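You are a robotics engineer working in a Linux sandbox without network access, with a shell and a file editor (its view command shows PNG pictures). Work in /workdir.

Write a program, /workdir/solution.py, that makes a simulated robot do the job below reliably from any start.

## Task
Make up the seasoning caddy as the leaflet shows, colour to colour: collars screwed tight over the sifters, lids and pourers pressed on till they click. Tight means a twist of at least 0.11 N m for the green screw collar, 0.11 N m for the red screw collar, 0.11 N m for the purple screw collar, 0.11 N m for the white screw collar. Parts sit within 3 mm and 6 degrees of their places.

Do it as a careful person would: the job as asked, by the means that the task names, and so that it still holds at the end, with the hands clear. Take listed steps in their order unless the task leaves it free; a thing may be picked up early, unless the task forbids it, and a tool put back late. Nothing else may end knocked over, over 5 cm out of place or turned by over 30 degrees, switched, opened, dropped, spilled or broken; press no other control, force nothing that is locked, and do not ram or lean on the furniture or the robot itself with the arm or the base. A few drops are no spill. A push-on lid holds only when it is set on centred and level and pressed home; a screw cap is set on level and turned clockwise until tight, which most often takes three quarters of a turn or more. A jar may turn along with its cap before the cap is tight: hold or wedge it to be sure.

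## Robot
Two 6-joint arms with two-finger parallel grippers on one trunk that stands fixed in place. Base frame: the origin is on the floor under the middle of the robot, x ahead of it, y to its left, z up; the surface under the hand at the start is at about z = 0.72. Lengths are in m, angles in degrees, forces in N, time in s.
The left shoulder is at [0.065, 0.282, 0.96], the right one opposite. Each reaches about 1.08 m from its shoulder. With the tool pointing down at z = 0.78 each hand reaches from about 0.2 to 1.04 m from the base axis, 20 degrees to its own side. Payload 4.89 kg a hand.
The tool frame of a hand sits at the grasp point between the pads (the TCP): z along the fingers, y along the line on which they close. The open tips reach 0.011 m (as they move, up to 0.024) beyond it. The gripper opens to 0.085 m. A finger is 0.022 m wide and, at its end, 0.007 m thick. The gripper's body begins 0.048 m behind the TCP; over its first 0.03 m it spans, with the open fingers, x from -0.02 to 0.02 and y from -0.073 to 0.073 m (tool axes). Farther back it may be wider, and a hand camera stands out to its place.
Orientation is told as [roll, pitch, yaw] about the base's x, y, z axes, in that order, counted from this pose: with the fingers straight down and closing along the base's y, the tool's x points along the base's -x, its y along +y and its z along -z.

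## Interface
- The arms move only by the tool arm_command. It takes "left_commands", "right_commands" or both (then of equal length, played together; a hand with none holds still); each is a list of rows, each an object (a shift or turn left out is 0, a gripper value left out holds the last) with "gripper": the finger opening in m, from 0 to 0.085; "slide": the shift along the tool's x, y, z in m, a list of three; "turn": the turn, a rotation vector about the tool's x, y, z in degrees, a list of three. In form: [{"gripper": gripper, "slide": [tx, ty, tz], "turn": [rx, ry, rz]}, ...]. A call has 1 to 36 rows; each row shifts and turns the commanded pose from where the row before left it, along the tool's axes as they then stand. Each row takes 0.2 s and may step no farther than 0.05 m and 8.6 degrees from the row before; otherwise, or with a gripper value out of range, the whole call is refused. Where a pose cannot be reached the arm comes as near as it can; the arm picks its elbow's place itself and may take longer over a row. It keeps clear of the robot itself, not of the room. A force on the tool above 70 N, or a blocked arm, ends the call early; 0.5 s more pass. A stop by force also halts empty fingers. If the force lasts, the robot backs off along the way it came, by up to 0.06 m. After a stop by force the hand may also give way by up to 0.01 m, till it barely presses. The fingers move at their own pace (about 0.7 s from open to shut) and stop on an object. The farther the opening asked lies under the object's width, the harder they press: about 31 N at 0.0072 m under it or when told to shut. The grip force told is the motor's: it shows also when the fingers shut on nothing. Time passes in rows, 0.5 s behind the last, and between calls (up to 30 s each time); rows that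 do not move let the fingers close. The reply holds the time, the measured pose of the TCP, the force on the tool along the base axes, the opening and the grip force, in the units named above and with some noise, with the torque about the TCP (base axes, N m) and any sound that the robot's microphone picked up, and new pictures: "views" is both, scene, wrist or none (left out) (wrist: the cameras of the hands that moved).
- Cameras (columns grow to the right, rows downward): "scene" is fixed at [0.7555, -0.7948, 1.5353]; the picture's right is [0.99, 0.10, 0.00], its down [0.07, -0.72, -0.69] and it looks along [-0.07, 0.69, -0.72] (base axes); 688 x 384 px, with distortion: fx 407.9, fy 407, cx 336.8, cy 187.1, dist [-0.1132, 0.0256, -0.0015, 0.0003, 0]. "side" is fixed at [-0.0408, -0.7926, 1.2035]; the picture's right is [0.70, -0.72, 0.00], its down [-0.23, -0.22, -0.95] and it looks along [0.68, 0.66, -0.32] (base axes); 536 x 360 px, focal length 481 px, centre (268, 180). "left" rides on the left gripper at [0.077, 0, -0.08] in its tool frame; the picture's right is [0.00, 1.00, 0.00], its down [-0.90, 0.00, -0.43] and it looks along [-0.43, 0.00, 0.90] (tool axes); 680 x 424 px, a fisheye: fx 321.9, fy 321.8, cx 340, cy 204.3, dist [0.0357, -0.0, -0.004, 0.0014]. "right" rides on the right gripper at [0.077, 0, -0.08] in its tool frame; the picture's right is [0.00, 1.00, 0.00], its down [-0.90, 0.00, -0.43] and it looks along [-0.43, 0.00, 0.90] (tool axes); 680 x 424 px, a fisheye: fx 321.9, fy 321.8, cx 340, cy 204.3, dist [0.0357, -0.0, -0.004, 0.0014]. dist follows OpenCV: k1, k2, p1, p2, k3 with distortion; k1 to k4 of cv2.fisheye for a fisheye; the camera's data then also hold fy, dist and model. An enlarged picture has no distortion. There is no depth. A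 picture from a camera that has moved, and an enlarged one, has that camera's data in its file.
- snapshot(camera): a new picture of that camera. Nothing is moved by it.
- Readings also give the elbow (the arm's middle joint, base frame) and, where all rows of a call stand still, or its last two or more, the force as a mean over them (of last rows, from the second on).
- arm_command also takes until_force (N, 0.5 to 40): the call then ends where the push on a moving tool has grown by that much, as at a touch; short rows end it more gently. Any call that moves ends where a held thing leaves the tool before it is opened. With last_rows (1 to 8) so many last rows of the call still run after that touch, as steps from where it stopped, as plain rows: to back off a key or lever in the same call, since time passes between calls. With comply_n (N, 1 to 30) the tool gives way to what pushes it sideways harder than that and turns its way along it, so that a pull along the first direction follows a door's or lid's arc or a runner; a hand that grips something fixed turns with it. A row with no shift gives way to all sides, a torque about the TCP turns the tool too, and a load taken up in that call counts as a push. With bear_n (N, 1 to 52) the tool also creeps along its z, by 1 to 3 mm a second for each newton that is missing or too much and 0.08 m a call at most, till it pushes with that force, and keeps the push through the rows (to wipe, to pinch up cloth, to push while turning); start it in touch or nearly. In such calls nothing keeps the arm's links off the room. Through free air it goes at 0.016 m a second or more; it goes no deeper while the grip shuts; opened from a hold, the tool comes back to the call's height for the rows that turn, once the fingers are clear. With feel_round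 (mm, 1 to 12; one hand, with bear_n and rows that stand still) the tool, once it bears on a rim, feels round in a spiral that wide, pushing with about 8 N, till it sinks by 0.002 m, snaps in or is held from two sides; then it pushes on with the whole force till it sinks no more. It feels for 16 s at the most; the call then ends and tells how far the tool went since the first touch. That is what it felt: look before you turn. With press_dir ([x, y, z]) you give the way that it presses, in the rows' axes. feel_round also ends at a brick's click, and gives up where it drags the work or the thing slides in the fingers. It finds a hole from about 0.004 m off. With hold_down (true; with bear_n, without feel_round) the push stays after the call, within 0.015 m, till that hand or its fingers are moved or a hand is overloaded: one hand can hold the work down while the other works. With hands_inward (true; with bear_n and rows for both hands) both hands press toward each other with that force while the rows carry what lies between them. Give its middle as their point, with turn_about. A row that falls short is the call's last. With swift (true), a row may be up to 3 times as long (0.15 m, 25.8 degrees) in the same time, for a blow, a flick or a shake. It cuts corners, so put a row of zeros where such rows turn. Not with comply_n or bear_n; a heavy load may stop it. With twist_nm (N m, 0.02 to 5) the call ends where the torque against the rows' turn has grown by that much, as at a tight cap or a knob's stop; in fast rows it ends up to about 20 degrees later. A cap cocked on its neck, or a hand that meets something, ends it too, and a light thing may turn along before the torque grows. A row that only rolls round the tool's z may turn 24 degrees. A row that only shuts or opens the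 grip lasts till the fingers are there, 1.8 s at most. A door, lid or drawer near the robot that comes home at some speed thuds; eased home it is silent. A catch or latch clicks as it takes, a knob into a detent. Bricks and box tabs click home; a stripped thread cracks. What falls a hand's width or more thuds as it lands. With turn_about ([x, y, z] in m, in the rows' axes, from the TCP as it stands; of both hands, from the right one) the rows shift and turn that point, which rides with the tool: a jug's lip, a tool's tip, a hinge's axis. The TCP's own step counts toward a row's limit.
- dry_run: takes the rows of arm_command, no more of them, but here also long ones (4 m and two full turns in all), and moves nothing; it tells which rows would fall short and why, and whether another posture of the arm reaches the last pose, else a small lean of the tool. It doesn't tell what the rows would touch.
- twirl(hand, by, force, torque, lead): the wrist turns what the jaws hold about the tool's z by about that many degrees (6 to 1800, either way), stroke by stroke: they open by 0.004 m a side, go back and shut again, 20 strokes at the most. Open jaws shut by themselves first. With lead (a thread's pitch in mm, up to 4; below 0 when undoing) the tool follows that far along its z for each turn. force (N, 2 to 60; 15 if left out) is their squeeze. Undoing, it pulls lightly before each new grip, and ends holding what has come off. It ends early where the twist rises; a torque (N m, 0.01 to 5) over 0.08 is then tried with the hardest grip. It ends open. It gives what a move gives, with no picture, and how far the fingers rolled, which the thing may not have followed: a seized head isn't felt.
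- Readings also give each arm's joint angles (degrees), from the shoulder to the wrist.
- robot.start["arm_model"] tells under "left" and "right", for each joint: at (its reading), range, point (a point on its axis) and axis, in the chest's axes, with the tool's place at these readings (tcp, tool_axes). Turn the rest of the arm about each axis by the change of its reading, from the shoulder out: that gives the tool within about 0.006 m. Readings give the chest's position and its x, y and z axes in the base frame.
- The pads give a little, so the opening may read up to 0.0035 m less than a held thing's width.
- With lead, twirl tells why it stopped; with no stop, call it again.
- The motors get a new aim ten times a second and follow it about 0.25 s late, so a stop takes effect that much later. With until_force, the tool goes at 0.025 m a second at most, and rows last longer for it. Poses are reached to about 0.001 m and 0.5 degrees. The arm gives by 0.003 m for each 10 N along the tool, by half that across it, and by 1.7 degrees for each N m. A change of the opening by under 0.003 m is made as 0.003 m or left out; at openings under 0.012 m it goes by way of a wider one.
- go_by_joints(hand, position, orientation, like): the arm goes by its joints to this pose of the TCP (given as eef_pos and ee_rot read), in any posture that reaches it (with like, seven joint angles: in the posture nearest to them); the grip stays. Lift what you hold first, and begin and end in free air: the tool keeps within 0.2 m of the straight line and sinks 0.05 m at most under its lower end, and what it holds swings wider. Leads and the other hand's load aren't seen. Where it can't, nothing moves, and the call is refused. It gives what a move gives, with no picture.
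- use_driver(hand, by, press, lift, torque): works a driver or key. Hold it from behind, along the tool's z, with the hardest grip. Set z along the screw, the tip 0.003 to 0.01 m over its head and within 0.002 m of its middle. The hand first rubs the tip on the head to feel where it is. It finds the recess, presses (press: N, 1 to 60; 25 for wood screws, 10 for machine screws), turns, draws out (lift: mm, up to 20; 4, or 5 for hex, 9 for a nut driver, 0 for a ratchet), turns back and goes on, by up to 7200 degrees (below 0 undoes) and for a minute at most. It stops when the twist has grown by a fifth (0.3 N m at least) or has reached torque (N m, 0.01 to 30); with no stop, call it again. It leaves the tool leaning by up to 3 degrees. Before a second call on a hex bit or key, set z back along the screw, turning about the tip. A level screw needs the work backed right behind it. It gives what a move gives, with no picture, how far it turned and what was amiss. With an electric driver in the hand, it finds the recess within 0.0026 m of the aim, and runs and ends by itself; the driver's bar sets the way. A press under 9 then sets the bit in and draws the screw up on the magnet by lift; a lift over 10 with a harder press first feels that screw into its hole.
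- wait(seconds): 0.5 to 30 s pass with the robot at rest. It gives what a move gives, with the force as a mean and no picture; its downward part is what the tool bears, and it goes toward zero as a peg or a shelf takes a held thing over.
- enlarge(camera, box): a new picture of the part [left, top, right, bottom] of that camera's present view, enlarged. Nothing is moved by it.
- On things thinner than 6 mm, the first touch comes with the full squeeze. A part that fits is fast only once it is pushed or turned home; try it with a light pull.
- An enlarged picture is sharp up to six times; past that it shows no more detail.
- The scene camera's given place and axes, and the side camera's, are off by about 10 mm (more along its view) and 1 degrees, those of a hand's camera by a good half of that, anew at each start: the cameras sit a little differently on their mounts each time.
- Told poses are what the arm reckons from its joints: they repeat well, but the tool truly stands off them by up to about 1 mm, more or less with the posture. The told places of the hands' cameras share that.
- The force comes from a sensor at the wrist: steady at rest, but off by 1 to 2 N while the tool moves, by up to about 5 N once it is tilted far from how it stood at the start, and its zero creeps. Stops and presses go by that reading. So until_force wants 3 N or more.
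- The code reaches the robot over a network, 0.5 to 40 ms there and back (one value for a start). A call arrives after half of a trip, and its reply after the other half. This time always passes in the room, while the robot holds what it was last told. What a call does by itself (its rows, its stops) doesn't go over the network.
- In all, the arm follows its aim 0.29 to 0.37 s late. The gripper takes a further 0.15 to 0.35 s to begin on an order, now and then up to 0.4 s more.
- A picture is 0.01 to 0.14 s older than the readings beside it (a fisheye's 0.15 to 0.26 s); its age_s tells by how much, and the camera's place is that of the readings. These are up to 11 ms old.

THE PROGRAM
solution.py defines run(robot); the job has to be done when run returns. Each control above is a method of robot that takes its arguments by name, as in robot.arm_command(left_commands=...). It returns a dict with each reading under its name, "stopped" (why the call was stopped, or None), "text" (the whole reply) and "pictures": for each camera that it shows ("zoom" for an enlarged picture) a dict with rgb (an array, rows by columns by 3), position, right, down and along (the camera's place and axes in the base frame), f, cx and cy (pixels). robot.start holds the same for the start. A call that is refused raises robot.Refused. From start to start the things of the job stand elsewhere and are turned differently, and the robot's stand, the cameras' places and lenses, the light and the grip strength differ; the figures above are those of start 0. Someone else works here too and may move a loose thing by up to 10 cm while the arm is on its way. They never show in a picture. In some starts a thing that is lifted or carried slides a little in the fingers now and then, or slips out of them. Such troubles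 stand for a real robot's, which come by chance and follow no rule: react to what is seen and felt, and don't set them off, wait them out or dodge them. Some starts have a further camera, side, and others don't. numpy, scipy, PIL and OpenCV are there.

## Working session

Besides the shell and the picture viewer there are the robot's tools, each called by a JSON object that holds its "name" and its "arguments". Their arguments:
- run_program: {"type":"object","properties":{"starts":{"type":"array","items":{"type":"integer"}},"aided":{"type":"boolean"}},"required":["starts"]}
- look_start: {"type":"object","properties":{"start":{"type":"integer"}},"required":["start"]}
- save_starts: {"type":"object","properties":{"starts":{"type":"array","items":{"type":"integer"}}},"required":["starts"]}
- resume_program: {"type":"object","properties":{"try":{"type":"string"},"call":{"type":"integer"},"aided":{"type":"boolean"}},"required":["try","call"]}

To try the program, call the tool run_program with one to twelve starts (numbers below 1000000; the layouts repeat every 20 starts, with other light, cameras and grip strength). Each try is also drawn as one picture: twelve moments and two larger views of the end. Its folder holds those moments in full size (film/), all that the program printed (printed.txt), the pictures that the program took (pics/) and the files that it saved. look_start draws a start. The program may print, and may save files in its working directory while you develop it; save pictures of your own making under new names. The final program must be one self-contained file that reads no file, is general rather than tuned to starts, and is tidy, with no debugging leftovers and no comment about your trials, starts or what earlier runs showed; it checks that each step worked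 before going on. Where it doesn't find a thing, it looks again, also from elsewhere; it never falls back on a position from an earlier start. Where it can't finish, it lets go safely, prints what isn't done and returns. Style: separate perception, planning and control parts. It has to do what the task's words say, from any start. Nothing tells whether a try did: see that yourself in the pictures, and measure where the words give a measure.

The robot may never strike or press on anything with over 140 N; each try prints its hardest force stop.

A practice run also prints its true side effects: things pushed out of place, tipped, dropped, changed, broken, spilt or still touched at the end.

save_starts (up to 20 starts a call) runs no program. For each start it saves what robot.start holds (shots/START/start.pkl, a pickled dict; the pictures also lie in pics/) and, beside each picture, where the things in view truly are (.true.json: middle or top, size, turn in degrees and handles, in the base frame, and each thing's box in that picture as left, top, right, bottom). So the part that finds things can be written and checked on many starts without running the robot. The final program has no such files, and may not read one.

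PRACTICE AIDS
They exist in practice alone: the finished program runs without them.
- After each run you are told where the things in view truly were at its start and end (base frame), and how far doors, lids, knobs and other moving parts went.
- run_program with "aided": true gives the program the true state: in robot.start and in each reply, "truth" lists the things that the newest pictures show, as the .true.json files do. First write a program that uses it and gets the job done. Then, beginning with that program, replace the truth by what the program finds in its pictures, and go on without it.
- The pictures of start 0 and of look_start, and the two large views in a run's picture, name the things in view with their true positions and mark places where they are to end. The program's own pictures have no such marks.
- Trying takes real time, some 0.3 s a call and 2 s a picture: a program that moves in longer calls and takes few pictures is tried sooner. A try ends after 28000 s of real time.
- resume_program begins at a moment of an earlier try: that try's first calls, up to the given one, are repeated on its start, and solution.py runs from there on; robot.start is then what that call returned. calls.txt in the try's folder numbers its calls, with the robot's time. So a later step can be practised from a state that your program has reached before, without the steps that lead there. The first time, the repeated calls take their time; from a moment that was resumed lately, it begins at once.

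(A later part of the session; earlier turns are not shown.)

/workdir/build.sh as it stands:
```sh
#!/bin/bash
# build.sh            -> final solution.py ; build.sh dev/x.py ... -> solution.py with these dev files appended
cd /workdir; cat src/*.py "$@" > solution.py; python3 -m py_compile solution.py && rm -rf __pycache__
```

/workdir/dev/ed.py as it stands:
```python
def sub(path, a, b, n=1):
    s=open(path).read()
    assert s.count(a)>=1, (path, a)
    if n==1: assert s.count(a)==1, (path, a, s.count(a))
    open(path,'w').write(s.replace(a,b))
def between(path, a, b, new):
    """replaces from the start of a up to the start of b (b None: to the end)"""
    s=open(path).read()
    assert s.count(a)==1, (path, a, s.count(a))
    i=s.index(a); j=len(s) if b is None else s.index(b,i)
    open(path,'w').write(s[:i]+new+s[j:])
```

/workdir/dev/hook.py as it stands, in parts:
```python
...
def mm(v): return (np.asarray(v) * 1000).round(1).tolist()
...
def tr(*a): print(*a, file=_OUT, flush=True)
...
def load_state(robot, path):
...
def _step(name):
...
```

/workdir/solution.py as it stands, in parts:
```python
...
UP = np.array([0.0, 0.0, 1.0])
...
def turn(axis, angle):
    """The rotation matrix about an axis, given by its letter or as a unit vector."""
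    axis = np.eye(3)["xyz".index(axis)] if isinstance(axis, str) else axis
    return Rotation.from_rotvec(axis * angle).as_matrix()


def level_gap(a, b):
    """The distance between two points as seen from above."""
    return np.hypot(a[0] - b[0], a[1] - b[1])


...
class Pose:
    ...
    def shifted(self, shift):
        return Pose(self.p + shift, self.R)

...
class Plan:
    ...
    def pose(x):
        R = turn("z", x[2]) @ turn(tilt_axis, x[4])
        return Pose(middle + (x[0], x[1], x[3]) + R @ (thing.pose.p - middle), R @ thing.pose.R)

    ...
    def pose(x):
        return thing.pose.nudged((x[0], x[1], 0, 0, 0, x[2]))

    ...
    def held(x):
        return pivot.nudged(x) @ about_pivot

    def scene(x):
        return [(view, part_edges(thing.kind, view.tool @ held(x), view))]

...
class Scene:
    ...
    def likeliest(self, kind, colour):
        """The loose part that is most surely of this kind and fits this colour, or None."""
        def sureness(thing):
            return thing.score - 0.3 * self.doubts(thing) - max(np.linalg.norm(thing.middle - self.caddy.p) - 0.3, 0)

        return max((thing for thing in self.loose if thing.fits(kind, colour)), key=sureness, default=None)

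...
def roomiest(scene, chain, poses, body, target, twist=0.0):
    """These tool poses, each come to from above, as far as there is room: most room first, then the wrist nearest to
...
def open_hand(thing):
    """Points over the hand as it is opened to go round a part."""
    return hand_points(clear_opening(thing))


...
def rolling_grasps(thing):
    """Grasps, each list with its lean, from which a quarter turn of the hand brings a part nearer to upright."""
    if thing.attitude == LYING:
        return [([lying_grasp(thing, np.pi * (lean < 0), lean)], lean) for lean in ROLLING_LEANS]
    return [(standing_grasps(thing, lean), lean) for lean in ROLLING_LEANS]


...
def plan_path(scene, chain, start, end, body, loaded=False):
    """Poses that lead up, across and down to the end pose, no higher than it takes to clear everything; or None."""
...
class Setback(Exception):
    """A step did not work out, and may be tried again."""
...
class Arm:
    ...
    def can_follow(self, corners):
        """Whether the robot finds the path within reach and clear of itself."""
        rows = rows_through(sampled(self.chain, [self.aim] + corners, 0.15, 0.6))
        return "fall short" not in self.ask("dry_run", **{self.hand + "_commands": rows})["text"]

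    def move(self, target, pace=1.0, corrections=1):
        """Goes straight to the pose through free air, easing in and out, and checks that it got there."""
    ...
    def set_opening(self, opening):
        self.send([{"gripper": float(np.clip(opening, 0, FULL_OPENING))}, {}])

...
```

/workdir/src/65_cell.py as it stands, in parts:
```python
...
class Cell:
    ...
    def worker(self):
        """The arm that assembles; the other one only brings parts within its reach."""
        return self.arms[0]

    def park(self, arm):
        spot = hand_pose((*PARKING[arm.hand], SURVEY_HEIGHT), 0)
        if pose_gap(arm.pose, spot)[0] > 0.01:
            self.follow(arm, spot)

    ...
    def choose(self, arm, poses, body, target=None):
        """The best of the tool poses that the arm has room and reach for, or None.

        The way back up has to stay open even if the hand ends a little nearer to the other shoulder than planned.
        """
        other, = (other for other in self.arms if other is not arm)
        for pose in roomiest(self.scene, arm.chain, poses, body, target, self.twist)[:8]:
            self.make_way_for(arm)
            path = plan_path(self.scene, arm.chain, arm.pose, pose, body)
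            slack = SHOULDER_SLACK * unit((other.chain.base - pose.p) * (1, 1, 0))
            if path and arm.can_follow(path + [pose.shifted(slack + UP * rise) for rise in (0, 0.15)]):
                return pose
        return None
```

```bash
cd /workdir; export PYTHONPATH=$PYTHONPATH:dev; cat > /tmp/p.py <<'EOF'
from ed import *
C='src/65_cell.py'
sub(C,'''path + [pose.shifted(slack + UP * rise) for rise in (0, 0.15)]''','''path + [pose.shifted(slack), path[-2].shifted(slack)]''')
EOF
python3 /tmp/p.py; cat > dev/e16.py <<'EOF'
# one shaker and one cruet; sifter, lid and pourer are let fall over their places
PLACES = [('jar', 'purple'), ('sifter', 'purple'), ('collar', 'purple'), ('lid', 'purple'), ('cruet', 'brown'), ('pourer', 'brown')]
import random
_RNG = {}
_DROPPED = set()
_line_up = line_up
def line_up(cell, colour):
    end = _line_up(cell, colour)
    arm = cell.worker; kind = arm.held.kind
    rng = _RNG.setdefault(0, random.Random(int(cell.scene.caddy.p[0] * 1e6)))
    if (kind, colour) not in _DROPPED and kind in ('sifter', 'lid', 'pourer'):
        _DROPPED.add((kind, colour))
        up = rng.choice((0.003, 0.003, 0.02)); off = np.array([rng.gauss(0, 0.0012), rng.gauss(0, 0.0012), up])
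        arm.move(arm.aim.shifted(off)); tr('DROP', kind, colour, mm(off))
        arm.set_opening(arm.held_width + 0.004); arm.robot.wait(seconds=0.5); arm.set_opening(arm.held_width - 0.009)
        raise Setback(f'DROP {kind} {colour} {up}')
    return end
_step('level_out')
_fs = first_survey
def first_survey(cell):
    _fs(cell)
    if level_gap(cell.scene.caddy.p, np.array([0.518, -0.105, 0])) < 0.004:
        old = load_state(cell.worker.robot, '/workdir/runs/032_start11/s_cruet.pkl')
        for a in cell.arms: cell.park(a)
        old.arms = cell.arms
        t = old.scene.likeliest('pourer', 'brown')
        t.pose = Pose(np.array([0.3128, -0.0209, 0.734]), turn('z', np.radians(117) - t.heading) @ t.pose.R)
        for grasps, lean in rolling_grasps(t):
            tr('CHOOSE', mm(grasps[0].p), np.degrees(lean), len(roomiest(old.scene, old.worker.chain, grasps, open_hand(t), t.middle)), old.choose(old.worker, grasps, open_hand(t), t.middle))
            tr(old.worker.can_follow(plan_path(old.scene, old.worker.chain, old.worker.pose, grasps[0], open_hand(t)) or []))
EOF
./build.sh dev/hook.py dev/e11.py dev/e16.py; cat dev/e11.py; python3 -c "import ast;ast.parse(open('solution.py').read())"; python3 -m pyflakes solution.py 2>&1 | head
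```

```text
# end inspection: close pictures, and in some starts the torque at which each collar comes undone
_withdraw = withdraw
def withdraw(cell):
    try:
        arm, scene = cell.worker, cell.scene
        if not still_to_do(cell):
            ims = []
            for tw in (60, -120):
                for twist in (tw, tw + 40, tw - 40):
                    yaw = arm.chain.bearing(scene.caddy.p) + np.radians(twist)
                    spot = hand_pose(scene.caddy.p + UP * 0.24 + turn('z', yaw) @ (-0.06, 0, 0), yaw)
                    if scene.room_for(arm.chain, [spot], arm.body()) > 0.02:
                        cell.travel(arm, spot); pts = caddy_edges().placed(scene.caddy).points
                        ims.append(arm.look(np.concatenate([pts, pts + UP * 0.1])).rgb); break
            cv2.imwrite('end.jpg', np.hstack(ims)[..., ::-1])
    except Exception: traceback.print_exc()
    _withdraw(cell)
python3.13: No module named pyflakes
```

{"name": "run_program", "arguments": {"starts": [11,1,6,9,13,14,15,16]}}

```text
start 11: the program ran to its end; ended at 837 s after 562 calls; force stops 0; side effects: none; picture: runs/034_start11/film.png
truly, at the start (base frame, m): oak caddy middle [0.518, -0.105, 0.739], turned -92.0 degrees; oregano jar middle [0.53, -0.29, 0.763], turned -87.0 degrees; steel sifter middle [0.287, 0.051, 0.725], turned -108.0 degrees; chilli jar middle [0.491, -0.384, 0.763], turned -55.0 degrees; steel sifter middle [0.354, -0.057, 0.725], turned -140.0 degrees; garlic jar middle [0.288, -0.277, 0.763], turned 130.0 degrees; steel sifter middle [0.344, 0.255, 0.725], turned -81.0 degrees; parmesan jar middle [0.376, -0.365, 0.763], turned 152.0 degrees; steel sifter middle [0.744, 0.172, 0.725], turned -54.0 degrees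; oil cruet middle [0.598, -0.393, 0.783], turned 143.0 degrees; vinegar cruet middle [0.662, -0.264, 0.783], turned -49.0 degrees; green screw collar middle [0.631, 0.196, 0.731], turned 65.0 degrees; green shaker lid middle [0.529, 0.147, 0.725], turned -113.0 degrees; red screw collar middle [0.425, 0.221, 0.731], turned -51.0 degrees; red shaker lid middle [0.666, -0.126, 0.725], turned -119.0 degrees; purple screw collar middle [0.532, 0.247, 0.731], turned -80.0 degrees
truly, at the end (base frame, m): oak caddy middle [0.493, -0.084, 0.739], turned -113.0 degrees; oregano jar middle [0.53, -0.29, 0.763], turned -87.0 degrees; steel sifter middle [0.287, 0.051, 0.725], turned -108.0 degrees; chilli jar middle [0.491, -0.384, 0.763], turned -55.0 degrees; steel sifter middle [0.562, -0.024, 0.813], turned -164.0 degrees; garlic jar middle [0.562, -0.024, 0.773], turned 66.0 degrees; steel sifter middle [0.344, 0.255, 0.725], turned -81.0 degrees; parmesan jar middle [0.376, -0.365, 0.763], turned 152.0 degrees; steel sifter middle [0.744, 0.172, 0.725], turned -54.0 degrees; oil cruet middle [0.598, -0.393, 0.783], turned 143.0 degrees; vinegar cruet middle [0.53, -0.101, 0.793], turned -23.0 degrees; green screw collar middle [0.631, 0.196, 0.731], turned 65.0 degrees; green shaker lid middle [0.529, 0.147, 0.725], turned -113.0 degrees; red screw collar middle [0.425, 0.221, 0.731], turned -51.0 degrees; red shaker lid middle [0.666, -0.126, 0.725], turned -119.0 degrees; purple screw collar middle [0.562, -0.024, 0.817], turned 175.0 degrees
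Trying again: DROP sifter purple 0.003.
Trying again: the purple lid is not where it was.
Trying again: the caddy is not where it was.
Trying again: DROP lid purple 0.02.
Trying again: the lid for the purple place sits badly.
Trying again: the purple lid has shifted in the fingers.
Trying again: DROP pourer brown 0.003.
The caddy is made up.

start 1: the program ran to its end; ended at 561 s after 372 calls; force stops 6, the hardest at 96 N; side effects: none; picture: runs/034_start1/film.png
truly, at the start (base frame, m): oak caddy middle [0.665, -0.1, 0.739], turned -90.0 degrees; oregano jar middle [0.509, -0.171, 0.763], turned -132.0 degrees; steel sifter middle [0.729, 0.093, 0.725], turned -150.0 degrees; chilli jar middle [0.631, -0.427, 0.763], turned 154.0 degrees; steel sifter middle [0.791, 0.102, 0.725], turned -91.0 degrees; garlic jar middle [0.742, -0.393, 0.763], turned 24.0 degrees; steel sifter middle [0.4, 0.161, 0.725], turned 86.0 degrees; parmesan jar middle [0.487, -0.046, 0.763], turned 34.0 degrees; steel sifter middle [0.803, 0.039, 0.725], turned 78.0 degrees; oil cruet middle [0.438, -0.296, 0.783], turned -63.0 degrees; vinegar cruet middle [0.818, -0.302, 0.783], turned -52.0 degrees; green screw collar middle [0.737, 0.219, 0.731], turned 100.0 degrees; green shaker lid middle [0.639, 0.196, 0.725], turned -162.0 degrees; red screw collar middle [0.544, 0.112, 0.731], turned -89.0 degrees; red shaker lid middle [0.474, 0.042, 0.725], turned -47.0 degrees; purple screw collar middle [0.826, -0.158, 0.731], turned 92.0 degrees
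truly, at the end (base frame, m): oak caddy middle [0.659, -0.097, 0.739], turned -96.0 degrees; oregano jar middle [0.509, -0.171, 0.763], turned -132.0 degrees; steel sifter middle [0.763, -0.308, 0.803], turned -113.0 degrees; chilli jar middle [0.631, -0.427, 0.763], turned 154.0 degrees; steel sifter middle [0.791, 0.102, 0.725], turned -91.0 degrees; garlic jar middle [0.762, -0.309, 0.763], turned -5.0 degrees; steel sifter middle [0.4, 0.161, 0.725], turned 86.0 degrees; parmesan jar middle [0.487, -0.046, 0.763], turned 34.0 degrees; steel sifter middle [0.803, 0.039, 0.725], turned 78.0 degrees; oil cruet middle [0.438, -0.296, 0.783], turned -63.0 degrees; vinegar cruet middle [0.818, -0.302, 0.783], turned -52.0 degrees; green screw collar middle [0.737, 0.219, 0.731], turned 100.0 degrees; green shaker lid middle [0.639, 0.196, 0.725], turned -162.0 degrees; red screw collar middle [0.544, 0.112, 0.731], turned -89.0 degrees; red shaker lid middle [0.474, 0.042, 0.725], turned -47.0 degrees; purple screw collar middle [0.762, -0.309, 0.807], turned 35.0 degrees
Trying again: DROP sifter purple 0.02.
Trying again: the caddy is not where it was.
Trying again: DROP lid purple 0.003.
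Trying again: the purple lid did not click.
Trying again: the place for the purple lid is not seen clearly.
Trying again: the right arm was stopped: stopped in row 6 (right hand): the force on the tool passed its limit at 96 N (the readings are from after the stop); the commanded pose is now the measured one.
Trying again: the right arm was stopped: stopped in row 6 (right hand): the force on the tool passed its limit at 91 N (the readings are from after the stop); the commanded pose is now the measured one.
Trying again: the right arm was stopped: stopped in row 5 (right hand): the force on the tool passed its limit at 70 N (the readings are from after the stop); the commanded pose is now the measured one.
Trying again: the right arm was stopped: stopped in row 4 (right hand): the force on the tool passed its limit at 83 N (the readings are from after the stop); the commanded pose is now the measured one.
Trying again: the right arm was stopped: stopped in row 4 (right hand): the force on the tool passed its limit at 84 N (the readings are from after the stop); the commanded pose is now the measured one.
Trying again: the right arm was stopped: stopped in row 4 (right hand): the force on the tool passed its limit at 80 N (the readings are from after the stop); the commanded pose is now the measured one.
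Trying again: the purple collar is not where it was.
Giving up: every attempt at the purple place's collar has failed.
Not done: collar (purple), lid (purple), cruet (brown), pourer (brown).

start 6: the program ran to its end; ended at 742 s after 470 calls; force stops 0; side effects: none; picture: runs/034_start6/film.png
truly, at the start (base frame, m): oak caddy middle [0.612, -0.044, 0.739], turned -89.0 degrees; oregano jar middle [0.43, -0.236, 0.763], turned -88.0 degrees; steel sifter middle [0.682, 0.212, 0.725], turned -87.0 degrees; chilli jar middle [0.756, -0.172, 0.763], turned 98.0 degrees; steel sifter middle [0.934, 0.295, 0.725], turned -36.0 degrees; garlic jar middle [0.635, -0.269, 0.763], turned -25.0 degrees; steel sifter middle [0.616, 0.219, 0.725], turned 100.0 degrees; parmesan jar middle [0.441, -0.106, 0.763], turned -5.0 degrees; steel sifter middle [0.712, 0.273, 0.725], turned -70.0 degrees; oil cruet middle [0.506, -0.364, 0.783], turned -57.0 degrees; vinegar cruet middle [0.763, -0.365, 0.783], turned 173.0 degrees; green screw collar middle [0.383, 0.16, 0.731], turned 72.0 degrees; green shaker lid middle [0.494, 0.167, 0.725], turned 84.0 degrees; red screw collar middle [0.615, 0.138, 0.731], turned 103.0 degrees; red shaker lid middle [0.53, 0.264, 0.725], turned 145.0 degrees; purple screw collar middle [0.758, -0.051, 0.731], turned 33.0 degrees
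truly, at the end (base frame, m): oak caddy middle [0.611, -0.044, 0.739], turned -90.0 degrees; oregano jar middle [0.43, -0.236, 0.763], turned -88.0 degrees; steel sifter middle [0.682, 0.212, 0.725], turned -87.0 degrees; chilli jar middle [0.756, -0.172, 0.763], turned 98.0 degrees; steel sifter middle [0.934, 0.295, 0.725], turned -36.0 degrees; garlic jar middle [0.652, 0.039, 0.773], turned 1.0 degrees; steel sifter middle [0.652, 0.038, 0.813], turned 74.0 degrees; parmesan jar middle [0.441, -0.106, 0.763], turned -5.0 degrees; steel sifter middle [0.712, 0.273, 0.725], turned -70.0 degrees; oil cruet middle [0.506, -0.364, 0.783], turned -57.0 degrees; vinegar cruet middle [0.653, -0.044, 0.793], turned -90.0 degrees; green screw collar middle [0.383, 0.16, 0.731], turned 72.0 degrees; green shaker lid middle [0.494, 0.167, 0.725], turned 84.0 degrees; red screw collar middle [0.615, 0.138, 0.731], turned 103.0 degrees; red shaker lid middle [0.53, 0.264, 0.725], turned 145.0 degrees; purple screw collar middle [0.652, 0.039, 0.817], turned -30.0 degrees
Trying again: DROP sifter purple 0.003.
Trying again: DROP lid purple 0.003.
Trying again: the left arm was stopped: stopped in row 13 (left hand): the held thing left the tool; the commanded pose is now the measured one.
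Trying again: DROP pourer brown 0.02.
The caddy is made up.

start 9: the program ran to its end; ended at 987 s after 671 calls; force stops 0; side effects: none; picture: runs/034_start9/film.png
truly, at the start (base frame, m): oak caddy middle [0.526, -0.056, 0.739], turned -87.0 degrees; oregano jar middle [0.316, -0.047, 0.763], turned -4.0 degrees; steel sifter middle [0.558, 0.219, 0.725], turned -120.0 degrees; chilli jar middle [0.334, -0.37, 0.763], turned 70.0 degrees; steel sifter middle [0.778, 0.281, 0.725], turned -120.0 degrees; garlic jar middle [0.482, -0.322, 0.763], turned 173.0 degrees; steel sifter middle [0.481, 0.306, 0.725], turned -77.0 degrees; parmesan jar middle [0.538, -0.248, 0.763], turned -2.0 degrees; steel sifter middle [0.693, 0.247, 0.725], turned -170.0 degrees; oil cruet middle [0.556, -0.367, 0.783], turned 99.0 degrees; vinegar cruet middle [0.618, -0.264, 0.783], turned -123.0 degrees; green screw collar middle [0.437, 0.222, 0.731], turned 113.0 degrees; green shaker lid middle [0.33, 0.179, 0.725], turned 102.0 degrees; red screw collar middle [0.521, 0.141, 0.731], turned -135.0 degrees; red shaker lid middle [0.639, 0.152, 0.725], turned 158.0 degrees; purple screw collar middle [0.676, -0.007, 0.731], turned -156.0 degrees
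truly, at the end (base frame, m): oak caddy middle [0.526, -0.056, 0.739], turned -88.0 degrees; oregano jar middle [0.316, -0.047, 0.763], turned -4.0 degrees; steel sifter middle [0.563, 0.028, 0.813], turned -128.0 degrees; chilli jar middle [0.334, -0.37, 0.763], turned 70.0 degrees; steel sifter middle [0.778, 0.281, 0.725], turned -120.0 degrees; garlic jar middle [0.564, 0.028, 0.773], turned -179.0 degrees; steel sifter middle [0.481, 0.306, 0.725], turned -77.0 degrees; parmesan jar middle [0.538, -0.248, 0.763], turned -2.0 degrees; steel sifter middle [0.693, 0.247, 0.725], turned -170.0 degrees; oil cruet middle [0.556, -0.367, 0.783], turned 99.0 degrees; vinegar cruet middle [0.567, -0.055, 0.793], turned 2.0 degrees; green screw collar middle [0.437, 0.222, 0.731], turned 113.0 degrees; green shaker lid middle [0.33, 0.179, 0.725], turned 102.0 degrees; red screw collar middle [0.521, 0.141, 0.731], turned -135.0 degrees; red shaker lid middle [0.639, 0.152, 0.725], turned 158.0 degrees; purple screw collar middle [0.564, 0.028, 0.817], turned 159.0 degrees
Trying again: DROP sifter purple 0.02.
Trying again: DROP lid purple 0.003.
Trying again: the lid for the purple place sits badly.
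Trying again: the purple lid did not go into its place.
Trying again: DROP pourer brown 0.02.
Trying again: the brown pourer is not where it was.
Giving up: no pourer for the brown place is to be seen.
Not done: pourer (brown).

start 13: the program ran to its end; ended at 603 s after 395 calls; force stops 8, the hardest at 100 N; side effects: none; picture: runs/034_start13/film.png
truly, at the start (base frame, m): oak caddy middle [0.665, -0.15, 0.739], turned -90.0 degrees; oregano jar middle [0.552, -0.352, 0.763], turned -164.0 degrees; steel sifter middle [0.7, 0.021, 0.725], turned 169.0 degrees; chilli jar middle [0.801, -0.295, 0.763], turned 77.0 degrees; steel sifter middle [0.439, -0.054, 0.725], turned 121.0 degrees; garlic jar middle [0.527, -0.44, 0.763], turned -157.0 degrees; steel sifter middle [0.802, 0.061, 0.725], turned -107.0 degrees; parmesan jar middle [0.527, -0.141, 0.763], turned 60.0 degrees; steel sifter middle [0.894, 0.105, 0.725], turned 28.0 degrees; oil cruet middle [0.941, -0.42, 0.783], turned 71.0 degrees; vinegar cruet middle [0.657, -0.359, 0.783], turned -132.0 degrees; green screw collar middle [0.74, 0.197, 0.731], turned 100.0 degrees; green shaker lid middle [0.827, 0.131, 0.725], turned 15.0 degrees; red screw collar middle [0.54, 0.175, 0.731], turned -64.0 degrees; red shaker lid middle [0.799, -0.013, 0.725], turned -104.0 degrees; purple screw collar middle [0.917, 0.188, 0.731], turned -28.0 degrees
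truly, at the end (base frame, m): oak caddy middle [0.646, -0.138, 0.739], turned -105.0 degrees; oregano jar middle [0.552, -0.352, 0.763], turned -164.0 degrees; steel sifter middle [0.588, 0.068, 0.803], turned -20.0 degrees; chilli jar middle [0.801, -0.295, 0.763], turned 77.0 degrees; steel sifter middle [0.439, -0.054, 0.725], turned 121.0 degrees; garlic jar middle [0.588, 0.068, 0.763], turned -126.0 degrees; steel sifter middle [0.802, 0.061, 0.725], turned -107.0 degrees; parmesan jar middle [0.525, -0.14, 0.763], turned 63.0 degrees; steel sifter middle [0.894, 0.105, 0.725], turned 28.0 degrees; oil cruet middle [0.941, -0.42, 0.783], turned 71.0 degrees; vinegar cruet middle [0.657, -0.359, 0.783], turned -132.0 degrees; green screw collar middle [0.74, 0.197, 0.731], turned 100.0 degrees; green shaker lid middle [0.827, 0.131, 0.725], turned 15.0 degrees; red screw collar middle [0.54, 0.175, 0.731], turned -64.0 degrees; red shaker lid middle [0.799, -0.013, 0.725], turned -104.0 degrees; purple screw collar middle [0.588, 0.068, 0.807], turned -29.0 degrees
Trying again: DROP sifter purple 0.02.
Trying again: the caddy is not where it was.
Trying again: DROP lid purple 0.003.
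Trying again: the purple lid did not click.
Trying again: the place for the purple lid is not seen clearly.
Trying again: the right arm was stopped: stopped in row 7 (right hand): the force on the tool passed its limit at 97 N (the readings are from after the stop); the commanded pose is now the measured one.
Trying again: the right arm was stopped: stopped in row 4 (right hand): the force on the tool passed its limit at 99 N (the readings are from after the stop); the commanded pose is now the measured one.
Trying again: the right arm was stopped: stopped in row 4 (right hand): the force on the tool passed its limit at 99 N (the readings are from after the stop); the commanded pose is now the measured one.
Trying again: the right arm was stopped: stopped in row 4 (right hand): the force on the tool passed its limit at 96 N (the readings are from after the stop); the commanded pose is now the measured one.
Trying again: the right arm was stopped: stopped in row 4 (right hand): the force on the tool passed its limit at 94 N (the readings are from after the stop); the commanded pose is now the measured one.
Trying again: the right arm was stopped: stopped in row 4 (right hand): the force on the tool passed its limit at 95 N (the readings are from after the stop); the commanded pose is now the measured one.
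Trying again: the right arm was stopped: stopped in row 4 (right hand): the force on the tool passed its limit at 100 N (the readings are from after the stop); the commanded pose is now the measured one.
Giving up: every attempt at the purple place's collar has failed.
Not done: collar (purple), lid (purple), cruet (brown), pourer (brown).

start 14: the program ran to its end; ended at 521 s after 344 calls; force stops 8, the hardest at 97 N; side effects: none; picture: runs/034_start14/film.png
truly, at the start (base frame, m): oak caddy middle [0.486, -0.199, 0.739], turned -174.0 degrees; oregano jar middle [0.664, -0.356, 0.763], turned -37.0 degrees; steel sifter middle [0.387, -0.034, 0.725], turned 34.0 degrees; chilli jar middle [0.734, -0.491, 0.763], turned 156.0 degrees; steel sifter middle [0.781, 0.109, 0.725], turned -154.0 degrees; garlic jar middle [0.558, -0.42, 0.763], turned -6.0 degrees; steel sifter middle [0.667, 0.181, 0.725], turned 79.0 degrees; parmesan jar middle [0.336, -0.355, 0.763], turned -33.0 degrees; steel sifter middle [0.387, 0.127, 0.725], turned -9.0 degrees; oil cruet middle [0.641, -0.47, 0.783], turned 90.0 degrees; vinegar cruet middle [0.394, -0.491, 0.783], turned -159.0 degrees; green screw collar middle [0.645, 0.104, 0.731], turned 70.0 degrees; green shaker lid middle [0.6, 0.191, 0.725], turned -167.0 degrees; red screw collar middle [0.563, 0.094, 0.731], turned 55.0 degrees; red shaker lid middle [0.834, 0.18, 0.725], turned 59.0 degrees; purple screw collar middle [0.52, 0.173, 0.731], turned 165.0 degrees
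truly, at the end (base frame, m): oak caddy middle [0.486, -0.199, 0.739], turned -174.0 degrees; oregano jar middle [0.664, -0.356, 0.763], turned -37.0 degrees; steel sifter middle [0.601, -0.043, 0.803], turned -1.0 degrees; chilli jar middle [0.734, -0.491, 0.763], turned 156.0 degrees; steel sifter middle [0.781, 0.109, 0.725], turned -154.0 degrees; garlic jar middle [0.6, -0.044, 0.763], turned -22.0 degrees; steel sifter middle [0.667, 0.181, 0.725], turned 79.0 degrees; parmesan jar middle [0.336, -0.355, 0.763], turned -33.0 degrees; steel sifter middle [0.387, 0.127, 0.725], turned -9.0 degrees; oil cruet middle [0.641, -0.47, 0.783], turned 90.0 degrees; vinegar cruet middle [0.394, -0.491, 0.783], turned -159.0 degrees; green screw collar middle [0.645, 0.104, 0.731], turned 70.0 degrees; green shaker lid middle [0.6, 0.191, 0.725], turned -167.0 degrees; red screw collar middle [0.563, 0.094, 0.731], turned 55.0 degrees; red shaker lid middle [0.834, 0.18, 0.725], turned 59.0 degrees; purple screw collar middle [0.6, -0.044, 0.807], turned 50.0 degrees
Trying again: the sifter is not where it was.
Trying again: DROP sifter purple 0.003.
Trying again: DROP lid purple 0.02.
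Trying again: the purple lid did not click.
Trying again: the place for the purple lid is not seen clearly.
Trying again: the right arm was stopped: stopped in row 7 (right hand): the force on the tool passed its limit at 91 N (the readings are from after the stop); the commanded pose is now the measured one.
Trying again: the right arm was stopped: stopped in row 4 (right hand): the force on the tool passed its limit at 81 N (the readings are from after the stop); the commanded pose is now the measured one.
Trying again: the right arm was stopped: stopped in row 4 (right hand): the force on the tool passed its limit at 96 N (the readings are from after the stop); the commanded pose is now the measured one.
Trying again: the right arm was stopped: stopped in row 4 (right hand): the force on the tool passed its limit at 82 N (the readings are from after the stop); the commanded pose is now the measured one.
Trying again: the right arm was stopped: stopped in row 4 (right hand): the force on the tool passed its limit at 81 N (the readings are from after the stop); the commanded pose is now the measured one.
Trying again: the right arm was stopped: stopped in row 4 (right hand): the force on the tool passed its limit at 82 N (the readings are from after the stop); the commanded pose is now the measured one.
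Trying again: the right arm was stopped: stopped in row 4 (right hand): the force on the tool passed its limit at 77 N (the readings are from after the stop); the commanded pose is now the measured one.
Giving up: every attempt at the purple place's collar has failed.
Not done: collar (purple), lid (purple), cruet (brown), pourer (brown).

start 15: the program ran to its end; ended at 581 s after 345 calls; force stops 0; side effects: none; picture: runs/034_start15/film.png
truly, at the start (base frame, m): oak caddy middle [0.615, -0.25, 0.739], turned -90.0 degrees; oregano jar middle [0.455, -0.375, 0.763], turned -39.0 degrees; steel sifter middle [0.47, -0.094, 0.725], turned -156.0 degrees; chilli jar middle [0.435, -0.503, 0.763], turned -72.0 degrees; steel sifter middle [0.632, -0.065, 0.725], turned 69.0 degrees; garlic jar middle [0.754, -0.568, 0.763], turned 155.0 degrees; steel sifter middle [0.694, 0.044, 0.725], turned 82.0 degrees; parmesan jar middle [0.532, -0.505, 0.763], turned -17.0 degrees; steel sifter middle [0.77, -0.066, 0.725], turned 69.0 degrees; oil cruet middle [0.685, -0.48, 0.783], turned 128.0 degrees; vinegar cruet middle [0.761, -0.388, 0.783], turned -168.0 degrees; green screw collar middle [0.552, -0.053, 0.731], turned -106.0 degrees; green shaker lid middle [0.465, 0.033, 0.725], turned -126.0 degrees; red screw collar middle [0.572, 0.017, 0.731], turned -97.0 degrees; red shaker lid middle [0.704, -0.035, 0.725], turned 77.0 degrees; purple screw collar middle [0.953, 0.024, 0.731], turned 44.0 degrees
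truly, at the end (base frame, m): oak caddy middle [0.615, -0.25, 0.739], turned -90.0 degrees; oregano jar middle [0.455, -0.375, 0.763], turned -39.0 degrees; steel sifter middle [0.47, -0.094, 0.725], turned -156.0 degrees; chilli jar middle [0.435, -0.503, 0.763], turned -72.0 degrees; steel sifter middle [0.656, -0.168, 0.813], turned 44.0 degrees; garlic jar middle [0.656, -0.168, 0.773], turned 180.0 degrees; steel sifter middle [0.694, 0.044, 0.725], turned 82.0 degrees; parmesan jar middle [0.532, -0.505, 0.763], turned -17.0 degrees; steel sifter middle [0.77, -0.066, 0.725], turned 69.0 degrees; oil cruet middle [0.685, -0.48, 0.783], turned 128.0 degrees; vinegar cruet middle [0.761, -0.388, 0.783], turned -168.0 degrees; green screw collar middle [0.552, -0.053, 0.731], turned -106.0 degrees; green shaker lid middle [0.465, 0.033, 0.725], turned -126.0 degrees; red screw collar middle [0.572, 0.017, 0.731], turned -97.0 degrees; red shaker lid middle [0.704, -0.035, 0.725], turned 77.0 degrees; purple screw collar middle [0.875, -0.05, 0.734], turned -68.0 degrees
Trying again: DROP sifter purple 0.003.
Trying again: the left arm was stopped: stopped in row 9 (left hand): the held thing left the tool; the commanded pose is now the measured one.
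Giving up: no collar for the purple place is to be seen.
Not done: collar (purple), lid (purple), cruet (brown), pourer (brown).

start 16: the program ran to its end; ended at 521 s after 349 calls; force stops 8, the hardest at 101 N; side effects: none; picture: runs/034_start16/film.png
truly, at the start (base frame, m): oak caddy middle [0.515, -0.15, 0.739], turned -90.0 degrees; oregano jar middle [0.28, -0.332, 0.763], turned -98.0 degrees; steel sifter middle [0.665, -0.174, 0.725], turned -30.0 degrees; chilli jar middle [0.432, -0.397, 0.763], turned -46.0 degrees; steel sifter middle [0.512, 0.114, 0.725], turned 105.0 degrees; garlic jar middle [0.676, -0.268, 0.763], turned -8.0 degrees; steel sifter middle [0.535, 0.21, 0.725], turned 13.0 degrees; parmesan jar middle [0.32, -0.132, 0.763], turned -87.0 degrees; steel sifter middle [0.658, 0.2, 0.725], turned -18.0 degrees; oil cruet middle [0.531, -0.405, 0.783], turned 175.0 degrees; vinegar cruet middle [0.65, -0.423, 0.783], turned -105.0 degrees; green screw collar middle [0.347, 0.117, 0.731], turned 67.0 degrees; green shaker lid middle [0.449, 0.064, 0.725], turned 98.0 degrees; red screw collar middle [0.622, 0.123, 0.731], turned 144.0 degrees; red shaker lid middle [0.545, 0.05, 0.725], turned -97.0 degrees; purple screw collar middle [0.681, -0.035, 0.731], turned 179.0 degrees
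truly, at the end (base frame, m): oak caddy middle [0.511, -0.147, 0.739], turned -94.0 degrees; oregano jar middle [0.28, -0.332, 0.763], turned -98.0 degrees; steel sifter middle [0.665, -0.174, 0.725], turned -30.0 degrees; chilli jar middle [0.432, -0.397, 0.763], turned -46.0 degrees; steel sifter middle [0.673, -0.058, 0.803], turned 95.0 degrees; garlic jar middle [0.673, -0.058, 0.763], turned 18.0 degrees; steel sifter middle [0.535, 0.21, 0.725], turned 13.0 degrees; parmesan jar middle [0.32, -0.132, 0.763], turned -87.0 degrees; steel sifter middle [0.658, 0.2, 0.725], turned -18.0 degrees; oil cruet middle [0.531, -0.405, 0.783], turned 175.0 degrees; vinegar cruet middle [0.65, -0.423, 0.783], turned -105.0 degrees; green screw collar middle [0.347, 0.117, 0.731], turned 67.0 degrees; green shaker lid middle [0.449, 0.064, 0.725], turned 98.0 degrees; red screw collar middle [0.622, 0.123, 0.731], turned 144.0 degrees; red shaker lid middle [0.545, 0.05, 0.725], turned -97.0 degrees; purple screw collar middle [0.673, -0.058, 0.807], turned 176.0 degrees
Trying again: DROP sifter purple 0.02.
Trying again: the caddy is not where it was.
Trying again: DROP lid purple 0.003.
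Trying again: the purple lid did not click.
Trying again: the place for the purple lid is not seen clearly.
Trying again: the right arm was stopped: stopped in row 7 (right hand): the force on the tool passed its limit at 92 N (the readings are from after the stop); the commanded pose is now the measured one.
Trying again: the right arm was stopped: stopped in row 4 (right hand): the force on the tool passed its limit at 101 N (the readings are from after the stop); the commanded pose is now the measured one.
Trying again: the right arm was stopped: stopped in row 4 (right hand): the force on the tool passed its limit at 99 N (the readings are from after the stop); the commanded pose is now the measured one.
Trying again: the right arm was stopped: stopped in row 4 (right hand): the force on the tool passed its limit at 100 N (the readings are from after the stop); the commanded pose is now the measured one.
Trying again: the right arm was stopped: stopped in row 4 (right hand): the force on the tool passed its limit at 97 N (the readings are from after the stop); the commanded pose is now the measured one.
Trying again: the right arm was stopped: stopped in row 4 (right hand): the force on the tool passed its limit at 98 N (the readings are from after the stop); the commanded pose is now the measured one.
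Trying again: the right arm was stopped: stopped in row 4 (right hand): the force on the tool passed its limit at 96 N (the readings are from after the stop); the commanded pose is now the measured one.
Giving up: every attempt at the purple place's collar has failed.
Not done: collar (purple), lid (purple), cruet (brown), pourer (brown).
```

```bash
cd /workdir; awk '/^DROP lid/{f=1} f' runs/034_start14/trace.txt | grep -v "^  loose" | cut -c1-250 | head -64
```

```text
DROP lid purple [-0.4, 1.0, 20.0]
# 427.1 recover DROP lid purple 0.02 lid purple
# 428.7 look_round purple lid
# 441.3 work_on lid purple
# 441.3 hover_over lid purple 0.0
 pic 70 caddy [485.7, -198.4] d [-0.4, 0.2] 0.1 q 0.98
# 447.3 level_out lid purple
# 447.3 press_top lid purple 8
    454.9 arm_command {'until_force': 4} [571.3, -230.9, 858.3] F [0.1, 0.2, 1.4] T [-0.02, 0.01, 0.0] w 0.016 ['stopped in row 14 (right hand): UF']
    456.6 arm_command {'until_force': 8} [571.4, -230.8, 858.2] F [-0.2, 0.2, 2.2] T [0.01, -0.01, -0.01] w 0.016 ['stopped in row 6 (right hand): UF']
    458.1 arm_command {} [571.5, -230.7, 907.2] F [0.3, 0.2, 0.1] T [-0.01, 0.03, -0.02] w 0.016 ['heard: snap']
  proud 0.7
 pic 71 top purple lid [572.8, -230.8, 822.0] d [1.2, 0.1] 0.0 q 0.65
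# 458.1 press_top lid purple 35
    464.9 arm_command {'until_force': 4} [572.7, -230.6, 858.3] F [0.2, 0.1, 1.3] T [-0.03, 0.03, 0.0] w 0.016 ['stopped in row 13 (right hand): UF']
    468.6 arm_command {'until_force': 35} [573.6, -230.4, 858.3] F [-1.2, -0.2, 4.1] T [-0.04, 0.06, 0.0] w 0.016 ['stopped in row 16 (right hand): UF']
  proud 0.8
# 470.1 recover the purple lid did not click lid purple
# 470.1 work_on lid purple
# 470.1 take right purple lid ([572.8, -230.8, 847.9], 81, 'lean', 0)
 pic 72 table purple lid [572.5, -230.6, 822.8] d [-0.3, 0.3] 0.0 q 0.9
 pic 73 table purple lid [572.5, -230.4, 822.8] d [-0.1, 0.2] 0.0 q 0.94
 pic 74 hand purple lid [0.3, 0.0, 25.1] d [-0.0, 0.0, 0.0] [0.0, 0.0, 0.0] q 0.92 w 0.0429
 pic 75 caddy [485.7, -198.7] d [-0.0, -0.3] 0.0 q 0.87
 pic 76 hand purple lid [0.3, 0.0, 25.1] d [0.0, -0.0, 0.0] [0.0, 0.0, 0.0] q 0.94 w 0.0429
 pic 77 top purple collar [570.1, -228.7, 806.0] d [-1.5, 2.5] 0.0 q 0.24
# 489.8 recover the place for the purple lid is not seen clearly collar purple
# 489.8 put_down right
    500.2 arm_command {} [588.0, -47.9, 833.7] F [-1.4, -1.4, 5.2] T [-0.07, -0.03, -0.03] w 0.0422 ['stops so far: 1, the hardest at 91 N', 'stopped in row 7 (right hand): the force on the tool passed its limit at 91 N (the readings are from after t
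# 500.2 recover the right arm was stopped: stopped in row 7 (right hand): the force on the tool passed its limit at 91 N (the readings are from after the stop); the commanded pose is now the measured one collar purple
# 500.2 put_down right
    501.7 arm_command {} [590.6, -47.2, 833.7] F [-1.5, -0.1, 5.3] T [0.0, 0.04, -0.03] w 0.0422 ['stops so far: 2, the hardest at 91 N', 'stopped in row 4 (right hand): the force on the tool passed its limit at 81 N (the readings are from after the 
# 501.7 recover the right arm was stopped: stopped in row 4 (right hand): the force on the tool passed its limit at 81 N (the readings are from after the stop); the commanded pose is now the measured one collar purple
# 501.7 put_down right
    503.4 arm_command {} [592.1, -46.6, 833.9] F [-2.6, 0.2, 7.6] T [0.0, 0.08, 0.0] w 0.0422 ['stops so far: 3, the hardest at 96 N', 'stopped in row 4 (right hand): the force on the tool passed its limit at 96 N (the readings are from after the sto
# 503.4 recover the right arm was stopped: stopped in row 4 (right hand): the force on the tool passed its limit at 96 N (the readings are from after the stop); the commanded pose is now the measured one collar purple
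# 503.4 put_down right
    505.2 arm_command {} [594.0, -45.6, 834.0] F [-1.1, 0.8, 5.8] T [-0.1, 0.04, -0.01] w 0.0422 ['heard: pop', 'stops so far: 4, the hardest at 96 N', 'stopped in row 4 (right hand): the force on the tool passed its limit at 82 N (the readings are f
# 505.2 recover the right arm was stopped: stopped in row 4 (right hand): the force on the tool passed its limit at 82 N (the readings are from after the stop); the commanded pose is now the measured one collar purple
# 505.2 put_down right
    506.8 arm_command {} [595.6, -44.6, 834.0] F [-0.4, 0.5, 3.9] T [-0.04, 0.03, -0.01] w 0.0422 ['stops so far: 5, the hardest at 96 N', 'stopped in row 4 (right hand): the force on the tool passed its limit at 81 N (the readings are from after the
# 506.8 recover the right arm was stopped: stopped in row 4 (right hand): the force on the tool passed its limit at 81 N (the readings are from after the stop); the commanded pose is now the measured one collar purple
# 506.8 put_down right
    508.4 arm_command {} [597.7, -44.3, 833.9] F [-0.8, -0.5, 3.6] T [-0.04, 0.05, 0.01] w 0.0422 ['stops so far: 6, the hardest at 96 N', 'stopped in row 4 (right hand): the force on the tool passed its limit at 82 N (the readings are from after the
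# 508.4 recover the right arm was stopped: stopped in row 4 (right hand): the force on the tool passed its limit at 82 N (the readings are from after the stop); the commanded pose is now the measured one collar purple
# 508.4 put_down right
    510.1 arm_command {} [599.5, -43.5, 833.9] F [-0.3, -0.6, 4.3] T [0.01, 0.02, -0.01] w 0.0422 ['stops so far: 7, the hardest at 96 N', 'stopped in row 4 (right hand): the force on the tool passed its limit at 77 N (the readings are from after the
# 510.1 withdraw
# 510.1 put_down right
    511.6 arm_command {} [601.5, -43.3, 834.1] F [0.2, -1.0, 5.3] T [-0.16, 0.01, -0.01] w 0.0422 ['stops so far: 8, the hardest at 97 N', 'stopped in row 4 (right hand): the force on the tool passed its limit at 97 N (the readings are from after the
    512.6 arm_command {'until_force': 4} [601.5, -43.4, 834.1] F [-0.1, 0.6, 0.9] T [-0.05, 0.04, -0.03] w 0.0422 ['stops so far: 8, the hardest at 97 N', 'stopped in row 2 (right hand): UF']
    514.1 arm_command {} [601.5, -43.4, 834.2] F [0.2, 0.2, 0.0] T [-0.05, 0.03, -0.02] w 0.0515 ['stops so far: 8, the hardest at 97 N']
    515.5 arm_command {} [600.9, -43.7, 886.3] F [0.3, 0.4, 0.0] T [-0.06, 0.07, -0.01] w 0.0515 ['stops so far: 8, the hardest at 97 N']
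    520.4 arm_command {} [419.3, -598.9, 1080.6] F [0.2, 0.5, 0.4] T [-0.07, 0.04, -0.02] w 0.0515 ['stops so far: 8, the hardest at 97 N']
    521.5 arm_command {} [419.5, -600.0, 1080.4] F [0.1, 0.4, 0.1] T [-0.05, 0.03, -0.01] w 0.0515 ['stops so far: 8, the hardest at 97 N']
```

```bash
cd /workdir; for s in 1 13 16 11 6 9; do echo == $s; awk '/^DROP lid/{f=1} f' runs/034_start$s/trace.txt | grep "until_force\|heard\|proud" | cut -c1-190 | head -8; done; grep -A1 CHOOSE runs/034_start11/trace.txt
```

```text
== 1
    459.1 arm_command {'until_force': 4} [709.3, -19.2, 858.3] F [-0.1, 0.5, 3.0] T [-0.09, -0.03, 0.01] w 0.0164 ['stopped in row 14 (right hand): UF']
    461.0 arm_command {'until_force': 8} [709.5, -19.2, 858.3] F [-0.1, -0.4, 3.7] T [-0.03, -0.03, 0.01] w 0.0164 ['stopped in row 7 (right hand): UF']
    462.4 arm_command {} [709.2, -19.4, 906.5] F [0.0, -0.2, 0.7] T [0.02, -0.04, 0.0] w 0.0164 ['heard: snap']
  proud 0.8
    469.3 arm_command {'until_force': 4} [708.1, -18.6, 858.2] F [0.4, -0.2, 1.5] T [0.0, 0.06, 0.02] w 0.0164 ['stopped in row 14 (right hand): UF']
    473.9 arm_command {'until_force': 35} [709.1, -18.0, 858.3] F [0.3, -0.5, 5.1] T [-0.01, 0.04, 0.02] w 0.0155 ['stopped in row 21 (right hand): UF']
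  proud 0.8
    506.1 arm_command {} [755.3, -334.8, 834.0] F [-1.0, 0.6, 6.8] T [-0.03, 0.05, 0.01] w 0.0418 ['heard: pop', 'stops so far: 1, the hardest at 96 N', 'stopped in row 6 (right hand): the f
== 13
    536.5 arm_command {'until_force': 4} [707.5, -69.4, 858.4] F [-0.3, -0.4, 2.0] T [0.04, -0.03, 0.02] w 0.0164 ['stopped in row 14 (right hand): UF']
    538.4 arm_command {'until_force': 8} [707.7, -69.3, 858.4] F [-0.4, -0.2, 2.4] T [0.02, -0.04, 0.02] w 0.0164 ['stopped in row 7 (right hand): UF']
    539.8 arm_command {} [706.9, -70.2, 907.0] F [-0.6, 0.1, 0.1] T [-0.01, -0.07, 0.0] w 0.0164 ['heard: snap']
  proud 0.9
    546.3 arm_command {'until_force': 4} [706.8, -68.6, 858.6] F [-0.6, -0.2, 1.2] T [0.0, -0.04, 0.02] w 0.0164 ['stopped in row 13 (right hand): UF']
    550.5 arm_command {'until_force': 35} [706.4, -68.3, 858.3] F [-1.2, 0.2, 5.0] T [0.06, 0.01, 0.01] w 0.016 ['stopped in row 18 (right hand): UF']
  proud 0.8
    581.7 arm_command {} [568.5, 60.8, 834.5] F [0.0, -1.0, 4.1] T [-0.04, -0.02, 0.01] w 0.042 ['heard: pop', 'stops so far: 1, the hardest at 97 N', 'stopped in row 7 (right hand): the for
== 16
    454.7 arm_command {'until_force': 4} [557.6, -67.1, 858.4] F [-0.1, -0.4, 1.1] T [0.07, -0.01, 0.02] w 0.0159 ['stopped in row 14 (right hand): UF']
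    456.3 arm_command {'until_force': 8} [557.8, -67.0, 858.4] F [-0.2, -0.1, 2.4] T [0.04, -0.02, 0.03] w 0.0159 ['stopped in row 6 (right hand): UF']
    457.8 arm_command {} [557.7, -67.0, 907.2] F [-0.2, 0.0, 0.2] T [0.0, -0.02, 0.02] w 0.0159 ['heard: snap']
  proud 0.9
    464.6 arm_command {'until_force': 4} [557.1, -67.3, 858.6] F [-0.3, -0.4, 1.7] T [0.07, -0.01, 0.02] w 0.0159 ['stopped in row 14 (right hand): UF']
    468.6 arm_command {'until_force': 35} [558.1, -66.7, 858.4] F [-0.2, 0.3, 3.2] T [0.07, -0.05, 0.02] w 0.0192 ['stopped in row 17 (right hand): UF']
  proud 0.9
    505.4 arm_command {} [672.4, -57.7, 834.0] F [-1.4, -1.4, 6.6] T [0.05, -0.01, 0.04] w 0.0423 ['heard: pop', 'stops so far: 5, the hardest at 101 N', 'stopped in row 4 (right hand): the 
== 11
    529.6 arm_command {'until_force': 4} [562.5, -23.2, 863.0] F [1.0, -0.1, 1.1] T [0.02, 0.15, -0.01] w 0.0156 ['stopped in row 11 (right hand): UF']
    531.3 arm_command {'until_force': 8} [562.4, -23.1, 862.9] F [0.7, 0.1, 2.0] T [0.0, 0.15, -0.01] w 0.0156 ['stopped in row 6 (right hand): UF']
  proud 5.4
    574.6 arm_command {'until_force': 4} [399.4, 66.3, 750.6] F [2.3, 0.6, 0.9] T [-0.1, 0.27, 0.02] w 0.0433 ['stopped in row 10 (right hand): UF']
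    609.5 arm_command {'until_force': 4} [563.4, -23.1, 848.2] F [1.1, -0.7, 1.1] T [0.11, 0.14, -0.02] w 0.0429 ['stopped in row 7 (right hand): UF']
    612.0 arm_command {'until_force': 15} [563.4, -23.2, 847.0] F [0.4, -0.3, 1.2] T [-0.02, 0.1, -0.01] w 0.0429 ['heard: snap', 'stopped in row 10 (right hand): UF']
    647.1 arm_command {'until_force': 6} [530.6, -99.9, 813.0] F [0.1, -0.7, -2.3] T [0.1, 0.02, -0.01] w 0.048 ['stopped in row 19 (right hand): UF']
    690.6 arm_command {'until_force': 4} [386.4, 69.5, 751.3] F [0.3, 0.5, 0.5] T [-0.08, 0.05, 0.01] w 0.0285 ['stopped in row 11 (left hand): UF']
== 6
    498.4 arm_command {'until_force': 4} [652.0, 39.6, 858.8] F [-0.3, -0.3, 0.2] T [0.02, -0.05, 0.01] w 0.0156 ['stopped in row 14 (right hand): UF']
    500.2 arm_command {'until_force': 8} [652.2, 39.7, 858.8] F [-0.4, 0.0, 1.7] T [-0.03, -0.04, 0.01] w 0.0156 ['stopped in row 6 (right hand): UF']
  proud 1.3
    508.2 arm_command {'until_force': 4} [652.4, 39.5, 858.7] F [-0.3, -0.4, 1.2] T [0.05, -0.01, 0.04] w 0.0156 ['stopped in row 14 (right hand): UF']
    513.0 arm_command {'until_force': 35} [652.9, 39.7, 857.5] F [-0.7, -0.4, 3.7] T [0.03, 0.13, 0.02] w 0.0156 ['heard: snap', 'stopped in row 21 (right hand): UF']
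  proud 0.0
    552.6 arm_command {'until_force': 6} [653.0, -44.3, 815.5] F [0.1, -0.9, -1.6] T [0.11, 0.04, 0.03] w 0.0479 ['stopped in row 18 (right hand): UF']
    632.6 arm_command {'until_force': 4} [409.9, 2.0, 745.5] F [0.8, -1.2, 0.3] T [-0.01, 0.12, -0.13] w 0.0281 ['stopped in row 11 (left hand): UF']
== 9
    461.3 arm_command {'until_force': 4} [563.8, 27.9, 862.8] F [-0.2, 0.4, 0.3] T [-0.04, -0.01, 0.02] w 0.0164 ['stopped in row 11 (right hand): UF']
    462.9 arm_command {'until_force': 8} [564.0, 28.0, 862.8] F [-0.2, 0.0, 0.7] T [0.01, 0.02, 0.02] w 0.0164 ['stopped in row 6 (right hand): UF']
  proud 5.3
    491.5 arm_command {'until_force': 4} [564.5, 31.3, 855.0] F [-1.4, 0.6, 0.7] T [-0.07, -0.19, 0.09] w 0.043 ['stopped in row 3 (right hand): UF']
    493.9 arm_command {'until_force': 4} [563.7, 32.6, 854.4] F [-0.7, 1.0, 1.6] T [-0.09, -0.13, 0.06] w 0.043 ['stopped in row 4 (right hand): UF']
    496.2 arm_command {'until_force': 4} [563.3, 30.9, 854.6] F [-1.1, 0.7, 1.2] T [-0.06, -0.15, 0.08] w 0.043 ['stopped in row 4 (right hand): UF']
    498.5 arm_command {'until_force': 4} [564.3, 32.3, 854.3] F [-0.9, 1.1, 1.6] T [-0.08, -0.15, 0.07] w 0.043 ['stopped in row 4 (right hand): UF']
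    500.8 arm_command {'until_force': 4} [563.6, 30.9, 854.4] F [-0.5, 1.5, 1.7] T [-0.14, -0.08, 0.03] w 0.043 ['stopped in row 3 (right hand): UF']
CHOOSE [298.0, 8.1, 746.2] 55.0 1 None
True
CHOOSE [300.7, 2.9, 749.4] -35.0 1 Pose(p=array([0.30067518, 0.0028963 , 0.74938528]), R=array([[-0.37188725,  0.89100652,  0.26039825],
       [ 0.72986982,  0.4539905 , -0.51106035],
```

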